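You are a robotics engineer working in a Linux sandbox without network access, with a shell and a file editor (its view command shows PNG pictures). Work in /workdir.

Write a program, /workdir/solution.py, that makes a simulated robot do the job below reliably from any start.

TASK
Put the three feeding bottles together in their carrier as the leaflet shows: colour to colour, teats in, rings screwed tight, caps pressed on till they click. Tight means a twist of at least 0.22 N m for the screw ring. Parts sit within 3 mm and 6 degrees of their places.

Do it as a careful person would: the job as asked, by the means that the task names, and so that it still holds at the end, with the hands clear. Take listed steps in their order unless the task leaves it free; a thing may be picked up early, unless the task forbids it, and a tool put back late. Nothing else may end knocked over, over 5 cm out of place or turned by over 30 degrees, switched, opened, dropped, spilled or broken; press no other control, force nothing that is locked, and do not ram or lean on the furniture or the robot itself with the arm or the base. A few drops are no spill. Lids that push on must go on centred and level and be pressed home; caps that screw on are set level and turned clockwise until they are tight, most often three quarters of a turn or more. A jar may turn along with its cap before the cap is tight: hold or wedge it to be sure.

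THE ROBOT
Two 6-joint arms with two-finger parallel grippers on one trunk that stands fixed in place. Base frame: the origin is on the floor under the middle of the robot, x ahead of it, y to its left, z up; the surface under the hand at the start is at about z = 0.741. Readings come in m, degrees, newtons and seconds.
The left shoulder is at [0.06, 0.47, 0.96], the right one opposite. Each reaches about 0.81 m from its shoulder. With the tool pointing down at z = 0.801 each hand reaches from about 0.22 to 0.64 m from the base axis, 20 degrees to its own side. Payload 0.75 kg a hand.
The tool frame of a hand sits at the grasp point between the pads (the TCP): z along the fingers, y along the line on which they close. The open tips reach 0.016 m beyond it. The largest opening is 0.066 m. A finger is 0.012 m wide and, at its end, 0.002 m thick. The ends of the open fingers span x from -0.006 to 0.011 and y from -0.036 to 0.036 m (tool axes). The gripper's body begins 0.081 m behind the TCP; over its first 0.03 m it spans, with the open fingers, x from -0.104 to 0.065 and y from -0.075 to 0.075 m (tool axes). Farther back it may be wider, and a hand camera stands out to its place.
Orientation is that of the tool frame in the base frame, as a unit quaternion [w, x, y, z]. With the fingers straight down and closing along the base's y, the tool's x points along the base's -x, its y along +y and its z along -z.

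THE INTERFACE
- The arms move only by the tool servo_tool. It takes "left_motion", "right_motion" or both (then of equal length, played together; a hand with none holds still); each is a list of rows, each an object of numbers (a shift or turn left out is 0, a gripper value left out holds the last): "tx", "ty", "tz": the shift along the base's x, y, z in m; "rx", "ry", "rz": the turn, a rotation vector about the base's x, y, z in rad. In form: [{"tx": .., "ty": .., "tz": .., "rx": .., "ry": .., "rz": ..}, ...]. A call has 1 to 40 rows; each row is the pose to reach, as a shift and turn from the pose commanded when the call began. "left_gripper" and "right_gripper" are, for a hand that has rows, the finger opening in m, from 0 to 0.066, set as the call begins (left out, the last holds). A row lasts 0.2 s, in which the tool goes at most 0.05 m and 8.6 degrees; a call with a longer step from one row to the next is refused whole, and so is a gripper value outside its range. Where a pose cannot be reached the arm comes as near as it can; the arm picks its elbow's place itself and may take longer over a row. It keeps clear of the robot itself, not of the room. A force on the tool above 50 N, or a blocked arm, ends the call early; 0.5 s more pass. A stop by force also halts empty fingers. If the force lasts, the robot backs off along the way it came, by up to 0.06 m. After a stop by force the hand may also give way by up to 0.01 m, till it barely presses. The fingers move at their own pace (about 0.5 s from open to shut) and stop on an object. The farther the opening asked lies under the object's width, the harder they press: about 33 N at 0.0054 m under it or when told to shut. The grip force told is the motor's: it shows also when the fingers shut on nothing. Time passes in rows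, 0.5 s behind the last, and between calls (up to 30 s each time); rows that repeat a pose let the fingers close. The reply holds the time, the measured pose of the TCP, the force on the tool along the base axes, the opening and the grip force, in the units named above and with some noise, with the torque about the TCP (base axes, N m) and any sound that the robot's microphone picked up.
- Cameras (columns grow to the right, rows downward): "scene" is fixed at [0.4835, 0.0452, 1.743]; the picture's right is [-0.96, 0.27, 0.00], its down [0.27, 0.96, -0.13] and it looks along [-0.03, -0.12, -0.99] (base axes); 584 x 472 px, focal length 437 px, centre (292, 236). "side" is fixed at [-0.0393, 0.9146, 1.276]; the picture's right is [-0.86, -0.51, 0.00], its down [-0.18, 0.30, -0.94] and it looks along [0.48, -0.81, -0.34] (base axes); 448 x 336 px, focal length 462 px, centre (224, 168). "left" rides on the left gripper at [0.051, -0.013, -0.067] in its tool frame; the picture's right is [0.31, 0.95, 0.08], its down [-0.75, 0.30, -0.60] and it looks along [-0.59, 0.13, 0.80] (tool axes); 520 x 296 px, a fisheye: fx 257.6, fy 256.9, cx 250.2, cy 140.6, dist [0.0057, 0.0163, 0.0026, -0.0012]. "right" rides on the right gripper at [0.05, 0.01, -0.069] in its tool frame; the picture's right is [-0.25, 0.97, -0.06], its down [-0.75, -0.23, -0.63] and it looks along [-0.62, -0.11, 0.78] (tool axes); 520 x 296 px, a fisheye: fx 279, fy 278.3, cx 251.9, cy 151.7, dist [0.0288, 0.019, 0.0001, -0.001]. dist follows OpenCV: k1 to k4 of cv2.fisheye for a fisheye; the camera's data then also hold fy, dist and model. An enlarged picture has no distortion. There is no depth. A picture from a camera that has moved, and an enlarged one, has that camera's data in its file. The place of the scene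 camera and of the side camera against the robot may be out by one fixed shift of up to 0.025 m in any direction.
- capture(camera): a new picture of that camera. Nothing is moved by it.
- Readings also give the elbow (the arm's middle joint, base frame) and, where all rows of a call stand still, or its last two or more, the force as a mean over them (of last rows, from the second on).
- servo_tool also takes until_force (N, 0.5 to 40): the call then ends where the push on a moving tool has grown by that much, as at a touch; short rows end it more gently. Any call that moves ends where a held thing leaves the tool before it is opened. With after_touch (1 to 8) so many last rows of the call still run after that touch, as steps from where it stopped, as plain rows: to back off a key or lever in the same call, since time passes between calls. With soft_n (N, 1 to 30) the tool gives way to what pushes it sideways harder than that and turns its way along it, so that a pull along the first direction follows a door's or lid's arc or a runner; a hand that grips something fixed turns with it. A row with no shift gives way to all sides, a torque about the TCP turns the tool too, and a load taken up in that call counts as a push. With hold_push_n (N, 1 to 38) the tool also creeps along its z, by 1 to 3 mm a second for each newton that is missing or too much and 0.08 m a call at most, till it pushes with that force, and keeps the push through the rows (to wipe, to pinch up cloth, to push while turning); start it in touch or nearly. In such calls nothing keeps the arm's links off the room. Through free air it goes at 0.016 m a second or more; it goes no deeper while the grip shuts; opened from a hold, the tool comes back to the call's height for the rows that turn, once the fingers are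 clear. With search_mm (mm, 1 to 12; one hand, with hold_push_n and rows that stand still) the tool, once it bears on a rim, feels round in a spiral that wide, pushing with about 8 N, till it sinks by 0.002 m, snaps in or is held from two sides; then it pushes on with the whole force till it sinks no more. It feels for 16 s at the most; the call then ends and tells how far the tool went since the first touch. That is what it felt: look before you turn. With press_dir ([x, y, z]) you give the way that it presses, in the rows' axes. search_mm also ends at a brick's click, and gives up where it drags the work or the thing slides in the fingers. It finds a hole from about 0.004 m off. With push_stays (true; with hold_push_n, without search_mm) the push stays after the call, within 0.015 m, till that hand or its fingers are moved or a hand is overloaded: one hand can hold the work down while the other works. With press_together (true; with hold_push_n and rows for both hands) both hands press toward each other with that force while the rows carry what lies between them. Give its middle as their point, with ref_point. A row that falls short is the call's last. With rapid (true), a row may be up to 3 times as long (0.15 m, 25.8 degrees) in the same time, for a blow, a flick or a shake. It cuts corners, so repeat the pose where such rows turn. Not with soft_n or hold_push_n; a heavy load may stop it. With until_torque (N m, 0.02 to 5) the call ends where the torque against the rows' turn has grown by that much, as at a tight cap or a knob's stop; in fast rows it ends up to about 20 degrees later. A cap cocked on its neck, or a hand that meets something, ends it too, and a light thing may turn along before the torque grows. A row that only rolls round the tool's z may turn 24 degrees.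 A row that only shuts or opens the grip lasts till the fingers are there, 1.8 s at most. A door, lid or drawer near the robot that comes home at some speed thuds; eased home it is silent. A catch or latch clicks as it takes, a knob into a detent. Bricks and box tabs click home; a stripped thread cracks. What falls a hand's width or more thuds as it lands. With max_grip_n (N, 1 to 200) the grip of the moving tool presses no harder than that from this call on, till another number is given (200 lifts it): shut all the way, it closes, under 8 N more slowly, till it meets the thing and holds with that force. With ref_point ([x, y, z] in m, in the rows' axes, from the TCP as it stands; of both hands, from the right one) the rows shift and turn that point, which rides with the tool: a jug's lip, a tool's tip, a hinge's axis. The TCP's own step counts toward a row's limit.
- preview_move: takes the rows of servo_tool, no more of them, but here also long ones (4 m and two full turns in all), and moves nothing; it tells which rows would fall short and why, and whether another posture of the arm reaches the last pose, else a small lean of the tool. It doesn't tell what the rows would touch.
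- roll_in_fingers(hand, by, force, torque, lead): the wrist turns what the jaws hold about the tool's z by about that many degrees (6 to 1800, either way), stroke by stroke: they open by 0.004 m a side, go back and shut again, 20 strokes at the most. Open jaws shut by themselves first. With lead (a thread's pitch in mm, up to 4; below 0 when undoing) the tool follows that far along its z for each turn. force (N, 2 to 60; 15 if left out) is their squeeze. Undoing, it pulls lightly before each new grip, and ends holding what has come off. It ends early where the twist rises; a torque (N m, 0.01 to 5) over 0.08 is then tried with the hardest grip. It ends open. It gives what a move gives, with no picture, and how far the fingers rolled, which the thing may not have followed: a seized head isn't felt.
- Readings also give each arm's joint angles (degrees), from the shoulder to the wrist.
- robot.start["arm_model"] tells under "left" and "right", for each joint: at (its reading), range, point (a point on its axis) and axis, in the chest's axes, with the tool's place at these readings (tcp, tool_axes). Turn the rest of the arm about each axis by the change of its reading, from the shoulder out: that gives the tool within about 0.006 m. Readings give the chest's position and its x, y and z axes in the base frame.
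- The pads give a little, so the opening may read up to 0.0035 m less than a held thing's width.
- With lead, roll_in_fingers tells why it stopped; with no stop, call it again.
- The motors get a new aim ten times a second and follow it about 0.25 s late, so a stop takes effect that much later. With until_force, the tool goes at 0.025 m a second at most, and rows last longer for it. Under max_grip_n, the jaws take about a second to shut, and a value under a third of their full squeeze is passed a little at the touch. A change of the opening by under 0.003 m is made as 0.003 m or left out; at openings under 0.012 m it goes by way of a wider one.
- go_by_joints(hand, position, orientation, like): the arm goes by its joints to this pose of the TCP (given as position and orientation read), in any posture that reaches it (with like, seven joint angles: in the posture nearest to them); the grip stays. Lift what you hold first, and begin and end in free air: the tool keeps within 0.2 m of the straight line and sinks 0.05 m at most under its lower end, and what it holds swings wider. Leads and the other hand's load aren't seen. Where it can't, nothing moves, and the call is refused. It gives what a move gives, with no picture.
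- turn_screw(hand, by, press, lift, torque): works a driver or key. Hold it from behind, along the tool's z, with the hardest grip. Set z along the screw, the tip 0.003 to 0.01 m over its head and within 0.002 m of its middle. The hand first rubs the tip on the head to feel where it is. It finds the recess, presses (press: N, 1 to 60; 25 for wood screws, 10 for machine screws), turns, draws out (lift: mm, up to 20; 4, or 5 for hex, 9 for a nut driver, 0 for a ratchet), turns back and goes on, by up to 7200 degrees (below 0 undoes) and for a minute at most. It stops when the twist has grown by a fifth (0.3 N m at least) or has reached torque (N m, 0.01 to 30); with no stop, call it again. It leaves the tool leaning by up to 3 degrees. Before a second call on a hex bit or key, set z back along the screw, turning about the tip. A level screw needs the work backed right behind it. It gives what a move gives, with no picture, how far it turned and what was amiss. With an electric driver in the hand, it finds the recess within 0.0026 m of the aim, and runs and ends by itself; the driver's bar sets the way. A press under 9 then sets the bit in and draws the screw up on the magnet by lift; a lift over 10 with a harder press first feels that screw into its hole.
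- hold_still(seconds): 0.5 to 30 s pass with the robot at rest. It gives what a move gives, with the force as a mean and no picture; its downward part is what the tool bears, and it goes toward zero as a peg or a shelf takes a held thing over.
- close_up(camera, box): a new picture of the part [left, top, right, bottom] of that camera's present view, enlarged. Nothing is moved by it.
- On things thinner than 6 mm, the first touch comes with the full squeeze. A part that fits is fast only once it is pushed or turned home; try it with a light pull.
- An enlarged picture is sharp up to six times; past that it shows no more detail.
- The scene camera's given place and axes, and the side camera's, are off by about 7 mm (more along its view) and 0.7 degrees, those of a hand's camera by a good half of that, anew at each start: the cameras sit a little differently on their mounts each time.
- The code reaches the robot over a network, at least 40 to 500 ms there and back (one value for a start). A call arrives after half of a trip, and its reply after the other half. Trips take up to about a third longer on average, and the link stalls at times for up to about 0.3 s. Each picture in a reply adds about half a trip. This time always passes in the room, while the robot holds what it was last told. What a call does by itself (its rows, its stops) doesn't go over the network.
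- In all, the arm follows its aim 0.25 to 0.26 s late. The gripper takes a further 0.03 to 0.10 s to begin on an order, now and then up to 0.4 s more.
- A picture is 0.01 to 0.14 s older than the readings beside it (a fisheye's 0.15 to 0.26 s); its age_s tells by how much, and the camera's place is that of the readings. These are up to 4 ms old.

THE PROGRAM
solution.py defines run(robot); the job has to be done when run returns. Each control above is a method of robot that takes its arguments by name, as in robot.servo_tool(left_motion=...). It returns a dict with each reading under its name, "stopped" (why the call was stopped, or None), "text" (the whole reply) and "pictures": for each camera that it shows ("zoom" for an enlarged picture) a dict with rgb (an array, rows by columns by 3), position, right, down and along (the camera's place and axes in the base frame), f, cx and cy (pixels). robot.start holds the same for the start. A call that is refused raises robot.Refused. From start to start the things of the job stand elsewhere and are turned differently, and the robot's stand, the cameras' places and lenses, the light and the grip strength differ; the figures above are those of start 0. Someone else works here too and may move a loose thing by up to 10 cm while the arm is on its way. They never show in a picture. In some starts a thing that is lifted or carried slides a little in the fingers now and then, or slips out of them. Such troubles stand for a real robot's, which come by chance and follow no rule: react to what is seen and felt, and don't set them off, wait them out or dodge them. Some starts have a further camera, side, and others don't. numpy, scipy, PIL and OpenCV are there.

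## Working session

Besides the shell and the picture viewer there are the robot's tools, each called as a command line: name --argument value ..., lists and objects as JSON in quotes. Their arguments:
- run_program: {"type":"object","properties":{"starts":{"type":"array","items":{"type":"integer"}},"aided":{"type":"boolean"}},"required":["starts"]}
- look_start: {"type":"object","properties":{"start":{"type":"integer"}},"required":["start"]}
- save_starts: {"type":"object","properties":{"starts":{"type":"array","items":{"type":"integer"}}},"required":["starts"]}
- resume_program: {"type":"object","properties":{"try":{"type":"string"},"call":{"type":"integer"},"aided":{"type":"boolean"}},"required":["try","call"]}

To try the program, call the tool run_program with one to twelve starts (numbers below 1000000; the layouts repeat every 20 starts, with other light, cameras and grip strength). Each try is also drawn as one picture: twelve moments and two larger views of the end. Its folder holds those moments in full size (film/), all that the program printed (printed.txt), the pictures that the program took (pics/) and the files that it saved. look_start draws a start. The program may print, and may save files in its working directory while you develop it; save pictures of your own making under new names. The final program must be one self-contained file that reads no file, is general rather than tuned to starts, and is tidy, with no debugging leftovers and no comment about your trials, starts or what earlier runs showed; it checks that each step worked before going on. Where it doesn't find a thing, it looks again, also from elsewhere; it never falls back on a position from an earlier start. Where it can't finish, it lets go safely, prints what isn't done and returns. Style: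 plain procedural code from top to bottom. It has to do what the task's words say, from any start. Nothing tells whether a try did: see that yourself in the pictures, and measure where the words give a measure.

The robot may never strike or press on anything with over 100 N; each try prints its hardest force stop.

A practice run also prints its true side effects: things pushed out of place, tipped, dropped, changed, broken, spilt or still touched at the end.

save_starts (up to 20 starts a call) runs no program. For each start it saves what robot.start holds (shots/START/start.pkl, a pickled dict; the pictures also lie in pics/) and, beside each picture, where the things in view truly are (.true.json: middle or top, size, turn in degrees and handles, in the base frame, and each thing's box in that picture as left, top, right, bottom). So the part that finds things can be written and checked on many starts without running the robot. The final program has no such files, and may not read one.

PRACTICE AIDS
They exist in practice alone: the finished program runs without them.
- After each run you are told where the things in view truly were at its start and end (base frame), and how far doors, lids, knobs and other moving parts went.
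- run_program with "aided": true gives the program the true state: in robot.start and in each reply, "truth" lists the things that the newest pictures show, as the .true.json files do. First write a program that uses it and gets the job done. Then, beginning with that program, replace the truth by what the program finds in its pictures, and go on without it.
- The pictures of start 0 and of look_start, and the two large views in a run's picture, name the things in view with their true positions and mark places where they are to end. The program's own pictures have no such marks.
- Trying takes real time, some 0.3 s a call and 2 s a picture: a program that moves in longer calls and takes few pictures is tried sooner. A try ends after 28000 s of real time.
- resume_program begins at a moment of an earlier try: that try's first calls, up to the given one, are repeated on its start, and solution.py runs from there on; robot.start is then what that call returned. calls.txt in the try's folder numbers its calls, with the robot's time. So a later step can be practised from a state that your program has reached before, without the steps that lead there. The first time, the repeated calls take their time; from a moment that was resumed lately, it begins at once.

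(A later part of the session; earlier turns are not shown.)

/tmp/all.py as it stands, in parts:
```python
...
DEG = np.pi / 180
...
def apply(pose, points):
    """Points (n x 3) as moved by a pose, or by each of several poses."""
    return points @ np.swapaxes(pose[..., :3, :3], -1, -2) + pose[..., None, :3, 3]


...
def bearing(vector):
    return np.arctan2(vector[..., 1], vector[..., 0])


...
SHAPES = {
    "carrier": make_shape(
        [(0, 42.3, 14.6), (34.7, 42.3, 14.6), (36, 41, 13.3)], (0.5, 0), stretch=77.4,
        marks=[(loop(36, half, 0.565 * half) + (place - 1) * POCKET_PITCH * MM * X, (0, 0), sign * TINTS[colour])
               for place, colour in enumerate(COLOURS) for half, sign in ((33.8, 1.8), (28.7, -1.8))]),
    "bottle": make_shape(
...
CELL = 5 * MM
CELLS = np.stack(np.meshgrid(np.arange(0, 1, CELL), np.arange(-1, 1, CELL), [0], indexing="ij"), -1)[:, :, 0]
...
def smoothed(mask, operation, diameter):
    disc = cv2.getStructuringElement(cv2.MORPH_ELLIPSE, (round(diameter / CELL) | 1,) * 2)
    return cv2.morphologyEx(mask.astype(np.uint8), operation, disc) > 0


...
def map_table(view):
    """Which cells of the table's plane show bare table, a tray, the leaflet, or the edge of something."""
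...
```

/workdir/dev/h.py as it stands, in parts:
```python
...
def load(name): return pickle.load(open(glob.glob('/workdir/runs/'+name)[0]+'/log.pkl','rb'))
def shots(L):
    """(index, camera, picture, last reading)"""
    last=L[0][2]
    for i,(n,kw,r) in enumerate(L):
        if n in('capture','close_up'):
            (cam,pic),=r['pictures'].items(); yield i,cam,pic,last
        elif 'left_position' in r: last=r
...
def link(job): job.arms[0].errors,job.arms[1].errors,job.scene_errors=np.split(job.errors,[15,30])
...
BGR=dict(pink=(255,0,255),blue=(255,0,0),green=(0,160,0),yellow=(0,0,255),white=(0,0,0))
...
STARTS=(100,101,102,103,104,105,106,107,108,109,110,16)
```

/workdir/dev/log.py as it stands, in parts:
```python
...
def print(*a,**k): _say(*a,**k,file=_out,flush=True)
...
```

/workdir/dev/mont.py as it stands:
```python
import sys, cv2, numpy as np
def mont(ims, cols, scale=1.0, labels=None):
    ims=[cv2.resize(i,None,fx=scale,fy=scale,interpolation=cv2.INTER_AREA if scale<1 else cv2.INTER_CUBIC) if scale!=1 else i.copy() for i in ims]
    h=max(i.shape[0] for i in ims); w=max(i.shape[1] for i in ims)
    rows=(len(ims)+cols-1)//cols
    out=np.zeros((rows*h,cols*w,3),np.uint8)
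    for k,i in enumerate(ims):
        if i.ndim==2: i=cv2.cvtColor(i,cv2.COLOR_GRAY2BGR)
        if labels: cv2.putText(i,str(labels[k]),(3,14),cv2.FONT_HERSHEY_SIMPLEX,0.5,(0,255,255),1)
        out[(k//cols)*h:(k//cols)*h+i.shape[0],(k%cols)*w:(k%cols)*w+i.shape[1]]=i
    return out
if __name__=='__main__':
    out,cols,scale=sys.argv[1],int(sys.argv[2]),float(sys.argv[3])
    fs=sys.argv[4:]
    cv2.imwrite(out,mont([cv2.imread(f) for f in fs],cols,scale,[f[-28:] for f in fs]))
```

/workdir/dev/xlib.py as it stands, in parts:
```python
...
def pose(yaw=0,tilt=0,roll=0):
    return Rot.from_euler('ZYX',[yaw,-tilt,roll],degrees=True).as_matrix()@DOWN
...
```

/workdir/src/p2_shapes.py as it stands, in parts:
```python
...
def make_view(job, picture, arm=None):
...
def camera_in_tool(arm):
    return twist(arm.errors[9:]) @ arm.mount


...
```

View /workdir/v/a.png

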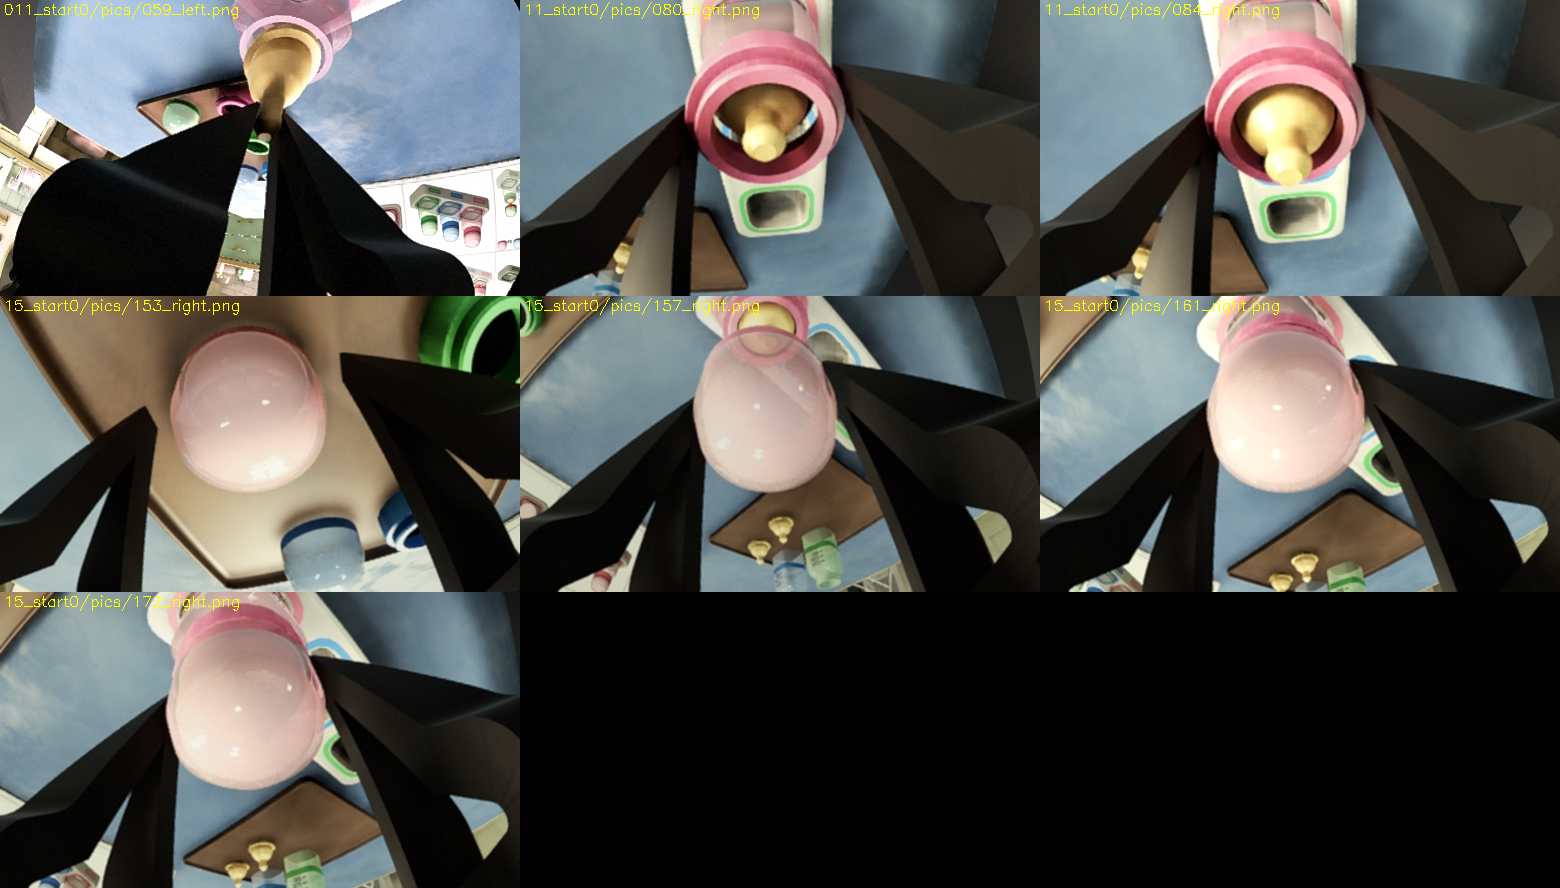

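```bash
cd /workdir; grep -v "^\s*$" runs/014_start0/printed.txt | cut -c1-230 | head -44; grep -v "^\s*$" runs/015_start0/printed.txt | cut -c1-200 | grep -A1 -E "push|ease" | head -24; python3 - <<'E'
import sys; sys.path.insert(0,'dev')
from h import *
job=pickle.load(open('/tmp/cal100.pkl','rb')); a=job.arms[1]; print(a.limits/DEG,a.upper,a.fore,a.hand,a.crook/DEG,a.shoulder); print(camera_in_tool(a)*[1,1,1,1000]); print({k:len(s.skin) for k,s in SHAPES.items()})
E
```

```text
1 jaw t 179.3 [ 0.338  -0.1134  0.8493] [  -3.1    0.1 -109.9] F [0.9 1.3 2.5] T [-0.12, 0.06, 0.02] gap 0.0617 0.1
2 right t 187.8 [ 0.3373 -0.1144  0.8578] err [ 0.3  0.6 -0.2] [-2.   0.7 -0.3] F [ 1.9  2.4 -1.9] T [-0.02, 0.08, -0.07] gap 0.0617 0.1
3 right t 189.5 [ 0.3349 -0.1156  0.8491] err [-2.1 -0.6 -1.9] [-0.3  0.4  0.5] F [ 5.   7.2 -1.6] T [-0.1, 0.04, 0.02] gap 0.0617 0.1
4 jaw t 191.2 [ 0.3351 -0.1157  0.8493] [  0.3   0.1 100.5] F [ 4.9  6.7 -0.3] T [-0.07, 0.16, -0.05] gap 0.0465 33.6
       [(' ring', [0.335, -0.116, 0.844], -9.0, 2), ('ottle', [0.336, -0.115, 0.796], -89.0, 2), ('rrier', [0.336, -0.04, 0.758], 90.0, 0)]
5 turn t 193.3 [ 0.3379 -0.1125  0.8472] [-0.6 -1.8 70.1] F [-2.9 -3.6 15.4] T [-0.24, 0.52, 0.0] gap 0.0462 31.7
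       [(' ring', [0.338, -0.113, 0.843], -37.0, 0), ('ottle', [0.338, -0.114, 0.795], -90.0, 0), ('rrier', [0.337, -0.04, 0.758], 90.0, 0)]
6 turn t 195.4 [ 0.3382 -0.1128  0.8465] [-1.8 -2.1 40.1] F [-4.5 -6.1 15. ] T [0.29, 0.34, -0.01] gap 0.0462 31.6
       [(' ring', [0.338, -0.114, 0.843], -67.0, 0), ('ottle', [0.338, -0.114, 0.795], -90.0, 0), ('rrier', [0.337, -0.04, 0.758], 90.0, 0)]
7 turn t 197.5 [ 0.3388 -0.113   0.8462] [-2.5 -1.8 10.2] F [-5.2 -7.1 16.3] T [0.26, 0.19, 0.01] gap 0.0462 31.5
       [(' ring', [0.338, -0.114, 0.843], -97.0, 0), ('ottle', [0.338, -0.114, 0.795], -90.0, 0), ('rrier', [0.337, -0.04, 0.758], 90.0, 0)]
8 turn t 198.9 [ 0.3388 -0.1131  0.8463] [-2.5 -1.9  2.4] F [-5.  -7.3 16.6] T [0.26, 0.17, 0.01] gap 0.0462 31.8
       [(' ring', [0.338, -0.113, 0.843], -104.0, 0), ('ottle', [0.338, -0.114, 0.795], -90.0, 0), ('rrier', [0.337, -0.04, 0.758], 90.0, 0)]
9 turn t 200.4 [ 0.3389 -0.1129  0.8462] [-3.  -1.8 -5.6] F [-5.4 -6.9 16.3] T [0.28, 0.11, 0.05] gap 0.0462 31.9
       [(' ring', [0.338, -0.113, 0.843], -112.0, 1), ('ottle', [0.338, -0.114, 0.795], -90.0, 1), ('rrier', [0.337, -0.04, 0.758], 90.0, 0)]
10 turn t 201.8 [ 0.3389 -0.1129  0.8463] [ -3.2  -1.9 -13.6] F [-5.6 -6.7 16.2] T [0.31, 0.14, 0.01] gap 0.0462 31.8
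       [(' ring', [0.338, -0.113, 0.843], -120.0, 1), ('ottle', [0.338, -0.114, 0.795], -90.0, 1), ('rrier', [0.337, -0.04, 0.758], 90.0, 0)]
11 turn t 203.2 [ 0.3389 -0.1129  0.8462] [ -3.6  -1.8 -21.1] F [-5.3 -7.  16.2] T [0.26, 0.04, 0.03] gap 0.0462 32.6
       [(' ring', [0.338, -0.113, 0.843], -128.0, 1), ('ottle', [0.338, -0.114, 0.795], -90.0, 1), ('rrier', [0.337, -0.04, 0.758], 90.0, 0)]
12 turn t 204.7 [ 0.339  -0.113   0.8461] [ -3.6  -1.7 -29.3] F [-4.7 -6.2 16.3] T [0.03, 0.11, 0.03] gap 0.0462 32.4
       [(' ring', [0.338, -0.113, 0.843], -136.0, 1), ('ottle', [0.338, -0.114, 0.795], -90.0, 1), ('rrier', [0.337, -0.04, 0.758], 90.0, 0)]
13 turn t 206.2 [ 0.3391 -0.1129  0.8461] [ -3.9  -1.4 -37.5] F [-4.3 -5.7 16.8] T [-0.18, 0.18, 0.06] gap 0.0462 32.0
       [(' ring', [0.338, -0.113, 0.843], -144.0, 1), ('ottle', [0.338, -0.114, 0.795], -90.0, 1), ('rrier', [0.337, -0.04, 0.758], 90.0, 0)]
14 turn t 207.7 [ 0.3388 -0.1131  0.8462] [ -4.1  -1.7 -44.9] F [-3.2 -4.9 15.2] T [-0.02, 0.1, 0.1] gap 0.0462 31.6
       [(' ring', [0.338, -0.113, 0.843], -152.0, 1), ('ottle', [0.338, -0.114, 0.795], -90.0, 1), ('rrier', [0.337, -0.04, 0.758], 90.0, 0)]
15 turn t 209.1 [ 0.3392 -0.1131  0.8461] [ -4.3  -1.3 -52.7] F [-4.9 -7.2 17.4] T [-0.13, 0.14, 0.13] gap 0.0462 31.6
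       [(' ring', [0.338, -0.113, 0.843], -160.0, 1), ('ottle', [0.338, -0.114, 0.795], -90.0, 1), ('rrier', [0.337, -0.04, 0.758], 90.0, 0)]
16 turn t 210.6 [ 0.339  -0.1133  0.846 ] [ -4.4  -1.3 -60.3] F [-4.8 -7.1 16. ] T [0.14, -0.15, 0.24] gap 0.0462 32.1
       [(' ring', [0.338, -0.113, 0.843], -167.0, 1), ('ottle', [0.338, -0.114, 0.795], -91.0, 1), ('rrier', [0.337, -0.04, 0.758], 90.0, 0)]
17 turn t 212.0 [ 0.339  -0.1135  0.8458] [ -4.4  -1.3 -68. ] F [-5.  -7.5 17.3] T [0.09, -0.14, 0.28] gap 0.0462 31.6
       [(' ring', [0.338, -0.113, 0.843], -175.0, 1), ('ottle', [0.338, -0.114, 0.795], -91.0, 1), ('rrier', [0.337, -0.04, 0.758], 90.0, 0)]
18 turn t 213.4 [ 0.3384 -0.1145  0.8453] [ -4.8  -1.  -73.5] F [-5.4 -8.7 15.9] T [0.16, -0.13, 0.7] gap 0.0462 31.1
       [(' ring', [0.337, -0.114, 0.843], -179.0, 1), ('ottle', [0.337, -0.114, 0.795], -92.0, 1), ('rrier', [0.337, -0.04, 0.758], 90.0, 0)]
19 hold t 215.3 [ 0.3384 -0.1147  0.8452] [ -4.7  -1.  -73.7] F [-5.5 -9.1 15.7] T [0.22, -0.17, 0.62] gap 0.0462 31.8
20 hold t 217.1 [ 0.3384 -0.1149  0.8452] [ -4.8  -1.  -74. ] F [-5.5 -9.7 16.5] T [0.28, -0.08, 0.54] gap 0.0462 31.4
t: 217.1
left_position: [0.2229, 0.2977, 1.0136]
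left_orientation: [0.033, 0.027, 0.999, 0.009]
left_wrist_force: [2.5, -4.3, 1.3]
left_mean force: [3.09, -3.83, 1.09]
left_torque: [-0.06, -0.08, -0.01]
left_finger_gap: 0.0297
left_grip_force: 0.0
left_joint angles: [49.6, -23.6, 0.0, 122.4, -3.6, 79.6, 47.0]
14 push 4 t 249.6 [ 0.3375 -0.1149  0.8699] [ 0.7 -0.7 59.8] F [0.  0.1 5.2] T [0.0, -0.05, -0.02] gap 0.0459 32.2
       [('t cap', [0.337, -0.115, 0.866], 1, [0.847, 0.884]), (' ring', [0.337, -0.115, 0.842], 0, [0.832, 0.852]), ('ottle', [0.337, -0.115, 0.795], 0, [0.749, 0.841])]
16 push 8 t 252.2 [ 0.3375 -0.1149  0.8697] [ 0.7 -0.7 59.8] F [-1.7 -1.9  9.6] T [-0.07, 0.04, 0.01] gap 0.0459 33.4
       [('t cap', [0.337, -0.115, 0.866], 1, [0.847, 0.884]), (' ring', [0.337, -0.115, 0.842], 0, [0.832, 0.852]), ('ottle', [0.337, -0.115, 0.795], 0, [0.749, 0.841])]
--
17 push 12 t 254.4 [ 0.3379 -0.1142  0.8687] [ 0.7 -0.7 59.8] F [-2.2 -2.4 13.1] T [-0.28, 0.16, -0.04] gap 0.0459 33.2
       [('t cap', [0.338, -0.114, 0.865], 0, [0.846, 0.883]), (' ring', [0.338, -0.114, 0.842], 0, [0.832, 0.852]), ('ottle', [0.338, -0.114, 0.795], 0, [0.749, 0.841])]
18 push 16 t 256.7 [ 0.3382 -0.1137  0.8686] [ 0.7 -0.8 59.8] F [-2.9 -2.9 17.2] T [-0.27, 0.14, 0.01] gap 0.0459 33.1
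       [('t cap', [0.338, -0.114, 0.865], 0, [0.847, 0.883]), (' ring', [0.338, -0.114, 0.842], 0, [0.832, 0.852]), ('ottle', [0.338, -0.114, 0.795], 0, [0.749, 0.841])]
19 push 20 t 258.9 [ 0.3386 -0.1135  0.8685] [ 0.8 -0.9 59.8] F [-4.3 -4.5 21.4] T [-0.21, 0.18, 0.03] gap 0.0459 32.7
       [('t cap', [0.338, -0.114, 0.865], 0, [0.846, 0.883]), (' ring', [0.338, -0.114, 0.842], 0, [0.832, 0.852]), ('ottle', [0.338, -0.114, 0.795], 0, [0.748, 0.841])]
20 push 25 t 261.1 [ 0.3396 -0.1122  0.8689] [ 0.9 -1.4 60. ] F [-4.7 -5.2 26.1] T [-0.28, 0.23, 0.04] gap 0.0459 33.4
       [('t cap', [0.339, -0.112, 0.865], 1, [0.846, 0.884]), (' ring', [0.339, -0.113, 0.843], 1, [0.832, 0.854]), ('ottle', [0.338, -0.113, 0.795], 1, [0.748, 0.842])]
21 push 30 t 263.4 [ 0.3411 -0.1091  0.869 ] [ 1.4 -2.4 60.1] F [-5.2 -5.4 29.2] T [-0.28, 0.24, 0.09] gap 0.0459 32.9
       [('t cap', [0.341, -0.109, 0.866], 4, [0.846, 0.886]), (' ring', [0.34, -0.11, 0.844], 4, [0.831, 0.856]), ('ottle', [0.338, -0.113, 0.796], 3, [0.748, 0.845])]
24 ease t 266.6 [ 0.3366 -0.115   0.8678] [ 0.6 -0.2 60.1] F [-1.1 -0.7  7. ] T [0.13, -0.06, 0.04] gap 0.0459 33.1
       [('t cap', [0.336, -0.116, 0.865], 0, [0.847, 0.883]), (' ring', [0.336, -0.116, 0.842], 0, [0.832, 0.852]), ('ottle', [0.336, -0.116, 0.795], 0, [0.749, 0.841])]
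[[-175.  175.]
 [-104.   70.]
 [   2.  178.]
 [-175.  175.]
 [-105.  126.]
 [-175.  175.]] 0.305859215980163 0.2999472453615802 0.19972566184644377 11.234056062088676 [ 0.06 -0.47  0.96]
[[  -0.19   -0.83   -0.53   48.51]
 [   0.98   -0.13   -0.15   15.19]
 [   0.06   -0.55    0.84  -67.92]
 [   0.      0.      0.   1000.  ]]
{'carrier': 288, 'bottle': 412, 'teat': 141, 'ring': 156, 'cap': 241, 'finger': 97, 'fingertip': 31}
```

```bash
cd /workdir; python3 - <<'E'
import sys; sys.path.insert(0,'dev')
from h import *
L=load('015_start0'); print([(r.get('heard')) for n,k,r in L if r.get('heard')], [list(r.keys()) for n,k,r in L if n=='capture'][0])
for s in STARTS:
    L=load('017_start%d'%s); job=pickle.load(open('/tmp/cal%d.pkl'%s,'rb')); link(job)
    i,_,pic,_=next(shots(L)); whole=make_view(job,pic); T=map_table(whole)
    tr=[x for x in L[i][2]['truth'] if x['name']=='leaflet'][0]
    c=[t for t in job.things if t.kind=='carrier'][0].pose[:3,3]
    cells=CELLS[T.leaflet]; d=norm(cells-c,axis=1); foot=cells[d<d.min()+.02].mean(0); 
    near=CELLS[T.leaflet&smoothed(T.bare,cv2.MORPH_DILATE,.03)]; dn=norm(near-c,axis=1)
    sub=cells[d<d.min()+.04]; ax=np.linalg.eigh(np.cov(sub[:,:2].T))[1][:,0]; ax*=np.sign(ax@(foot-c)[:2])
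    print(s,tr['centre'],tr['size'],tr['yaw'],'| foot',foot,'dir %.0f pca %.0f'%(bearing(foot-c)/DEG,bearing(ax)/DEG),len(cells), 'shoulder z',[round(a.errors[8]*1000,1) for a in job.arms])
E
ls shots | tr '\n' ' '
```

```text
['snap'] ['stopped', 'text', 'taken', 'truth', 'pictures']
0 1 10 1006 1016 11 12 13 14 15 16 17 18 19 2 20 21 22 3 36 4 40 5 6 7 8 9 Traceback (most recent call last):
  File "<stdin>", line 7, in <module>
IndexError: list index out of range
```

```bash
cd /workdir; python3 - <<'E'
import sys; sys.path.insert(0,'dev')
from h import *
for s in STARTS:
    L=load('017_start%d'%s); job=pickle.load(open('/tmp/cal%d.pkl'%s,'rb')); link(job)
    i,_,pic,_=next(shots(L)); whole=make_view(job,pic); T=map_table(whole)
    tr=([x for _,_,r in L for x in r.get('truth',[]) if 'leaf' in x['name']]+[None])[0]
    c=[t for t in job.things if t.kind=='carrier'][0].pose[:3,3]
    cells=CELLS[T.leaflet]; d=norm(cells-c,axis=1); foot=cells[d<d.min()+.02].mean(0); 
    sub=cells[d<d.min()+.05]; ax=np.linalg.eigh(np.cov(sub[:,:2].T))[1][:,0]; ax*=np.sign(ax@(foot-c)[:2])
    print(s,tr and (tr['centre'],tr['size'],tr['yaw']),'| foot',foot,'dir %.0f pca %.0f'%(bearing(foot-c)/DEG,bearing(ax)/DEG),len(cells), 'base z',[round(a.errors[8]*1000,1) for a in job.arms])
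    im=np.zeros(T.bare.shape+(3,),np.uint8); im[T.bare]=(200,120,60); im[T.trays]=(40,80,140); im[T.leaflet]=255
    for t in job.things:
        for p in apply(t.pose,job.size*t.shape.skin): im[int(p[0]/CELL+.5),int((p[1]+1)/CELL+.5)]=BGR[t.colour]
    cv2.imwrite('/tmp/m%d.png'%s,im[::-1,::-1])
mont('v/a.png',4,1,['/tmp/m%d.png'%s for s in STARTS])
E
python3 -c "
import json;print([(x['name'],x['centre'],x['size'],x['yaw']) for x in json.load(open('/workdir/shots/1/pics/000_scene.true.json')) if 'leaf' in x['name'] or 'tray' in x['name']])"; ls shots/1 shots/1/pics; cat dev/common.py
```

```text
100 ([0.794, -0.117, 0.874], [0.42, 0.193, 0.265], -92.0) | foot [ 0.7  -0.12  0.  ] dir -2 pca -2 4892 base z [np.float64(0.5), np.float64(0.3)]
101 ([0.77, -0.225, 0.881], [0.42, 0.193, 0.265], -97.0) | foot [ 0.69 -0.18  0.  ] dir -8 pca -10 8462 base z [np.float64(-15.6), np.float64(-6.1)]
102 ([0.801, 0.135, 0.877], [0.42, 0.193, 0.265], -79.0) | foot [0.72 0.14 0.  ] dir 11 pca 10 4571 base z [np.float64(-3.0), np.float64(-1.6)]
103 ([0.798, 0.08, 0.868], [0.42, 0.193, 0.265], -84.0) | foot [0.72 0.04 0.  ] dir 6 pca 8 5878 base z [np.float64(5.5), np.float64(6.2)]
104 ([0.821, -0.006, 0.869], [0.42, 0.193, 0.265], -103.0) | foot [0.74 0.01 0.  ] dir -13 pca -11 6408 base z [np.float64(1.4), np.float64(4.6)]
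105 ([0.805, -0.106, 0.864], [0.42, 0.193, 0.265], -97.0) | foot [ 0.72 -0.06  0.  ] dir -2 pca -6 1642 base z [np.float64(9.7), np.float64(4.6)]
106 ([0.818, -0.083, 0.868], [0.42, 0.193, 0.265], -92.0) | foot [ 0.74 -0.03  0.  ] dir -13 pca -9 5264 base z [np.float64(5.5), np.float64(5.7)]
107 ([0.8, 0.078, 0.881], [0.42, 0.193, 0.265], -85.0) | foot [0.73 0.02 0.  ] dir 5 pca 7 4428 base z [np.float64(-14.5), np.float64(-7.5)]
108 ([0.812, -0.099, 0.867], [0.42, 0.193, 0.265], -104.0) | foot [ 0.75 -0.01  0.  ] dir -14 pca -17 4359 base z [np.float64(6.2), np.float64(7.7)]
109 ([0.799, 0.051, 0.877], [0.42, 0.193, 0.265], -88.0) | foot [0.72 0.07 0.  ] dir 4 pca 1 5137 base z [np.float64(-7.8), np.float64(-1.8)]
110 ([0.82, 0.053, 0.865], [0.42, 0.193, 0.265], -92.0) | foot [0.73 0.05 0.  ] dir -2 pca -1 5002 base z [np.float64(8.3), np.float64(7.9)]
16 ([0.605, -0.608, 0.871], [0.42, 0.193, 0.265], -131.0) | foot [ 0.55 -0.54  0.  ] dir -41 pca -42 9572 base z [np.float64(-0.0), np.float64(2.3)]
shots/1:
pics
start.pkl

shots/1/pics:
000_left.json
000_left.png
000_left.true.json
000_right.json
000_right.png
000_right.true.json
000_scene.json
000_scene.png
000_scene.true.json
000_side.json
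000_side.png
000_side.true.json
import json,pickle,glob
import numpy as np
def truth(s):
    t={}
    for f in sorted(glob.glob(f'/workdir/shots/{s}/pics/*.true.json')):
        for x in json.load(open(f))['things']:
            if 'size' in x: t[(x['name'],tuple(x['centre']))]=x
    return list(t.values())
def start(s): return pickle.load(open(f'/workdir/shots/{s}/start.pkl','rb'))Traceback (most recent call last):
  File "<stdin>", line 15, in <module>
  File "/workdir/dev/mont.py", line 3, in mont
    ims=[cv2.resize(i,None,fx=scale,fy=scale,interpolation=cv2.INTER_AREA if scale<1 else cv2.INTER_CUBIC) if scale!=1 else i.copy() for i in ims]
                                                                                                                            ^^^^^^
AttributeError: 'str' object has no attribute 'copy'
Traceback (most recent call last):
  File "<string>", line 2, in <module>
    import json;print([(x['name'],x['centre'],x['size'],x['yaw']) for x in json.load(open('/workdir/shots/1/pics/000_scene.true.json')) if 'leaf' in x['name'] or 'tray' in x['name']])
                                                                                                                                                     ~^^^^^^^^
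TypeError: string indices must be integers, not 'str'
```

View /workdir/v/a.png

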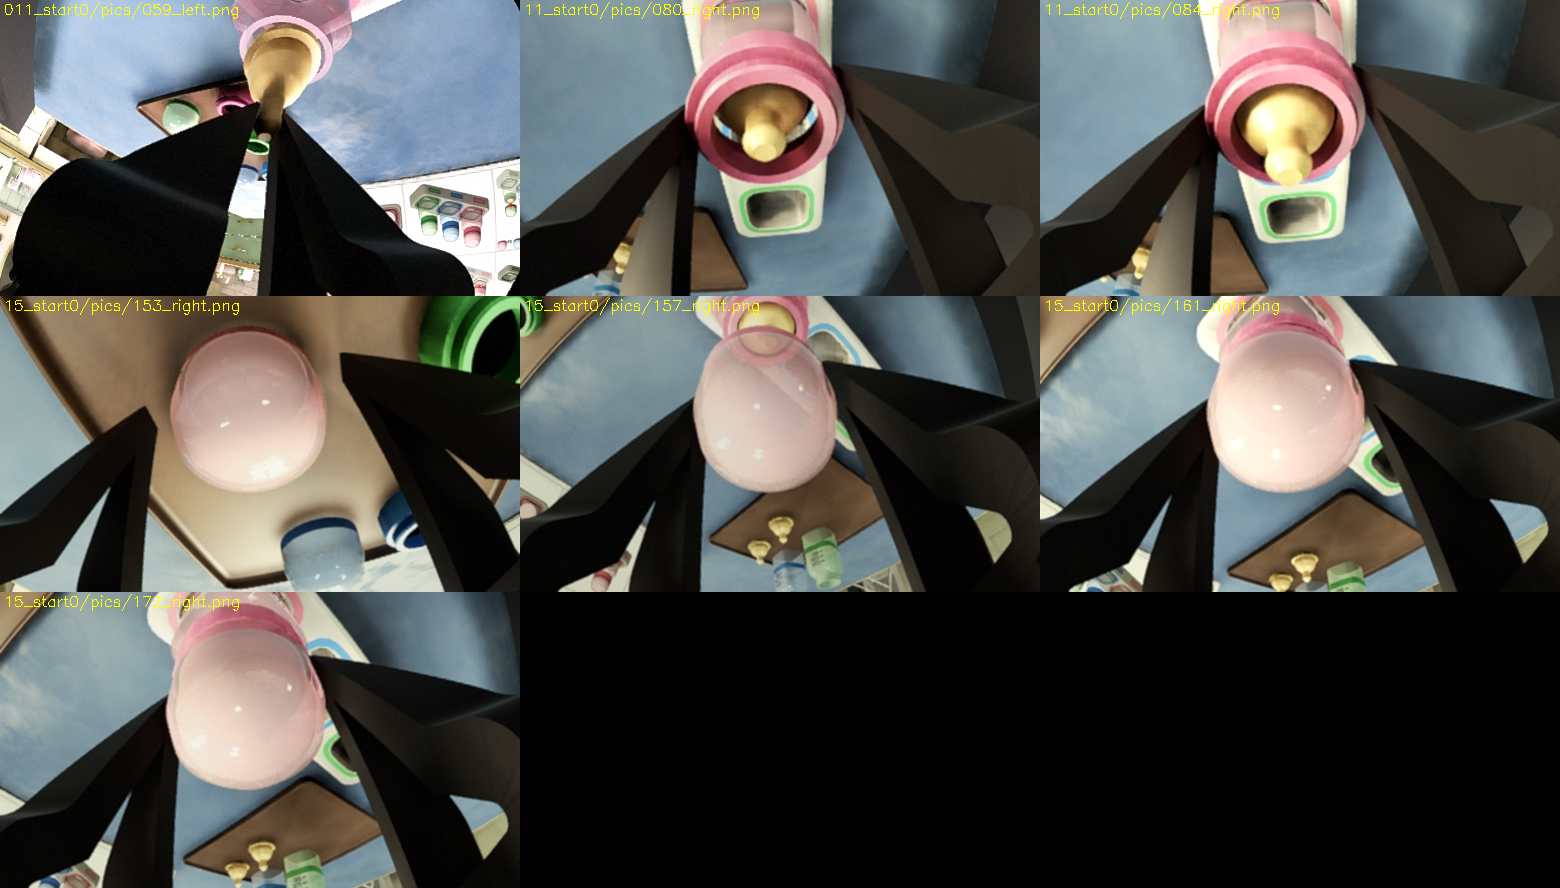

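```bash
cd /workdir; python3 dev/mont.py v/a.png 3 1 /tmp/m10?.png /tmp/m110.png /tmp/m16.png; cat dev/mont.py
```

```text
import sys, cv2, numpy as np
def mont(ims, cols, scale=1.0, labels=None):
    ims=[cv2.resize(i,None,fx=scale,fy=scale,interpolation=cv2.INTER_AREA if scale<1 else cv2.INTER_CUBIC) if scale!=1 else i.copy() for i in ims]
    h=max(i.shape[0] for i in ims); w=max(i.shape[1] for i in ims)
    rows=(len(ims)+cols-1)//cols
    out=np.zeros((rows*h,cols*w,3),np.uint8)
    for k,i in enumerate(ims):
        if i.ndim==2: i=cv2.cvtColor(i,cv2.COLOR_GRAY2BGR)
        if labels: cv2.putText(i,str(labels[k]),(3,14),cv2.FONT_HERSHEY_SIMPLEX,0.5,(0,255,255),1)
        out[(k//cols)*h:(k//cols)*h+i.shape[0],(k%cols)*w:(k%cols)*w+i.shape[1]]=i
    return out
if __name__=='__main__':
    out,cols,scale=sys.argv[1],int(sys.argv[2]),float(sys.argv[3])
    fs=sys.argv[4:]
    cv2.imwrite(out,mont([cv2.imread(f) for f in fs],cols,scale,[f[-28:] for f in fs]))
```

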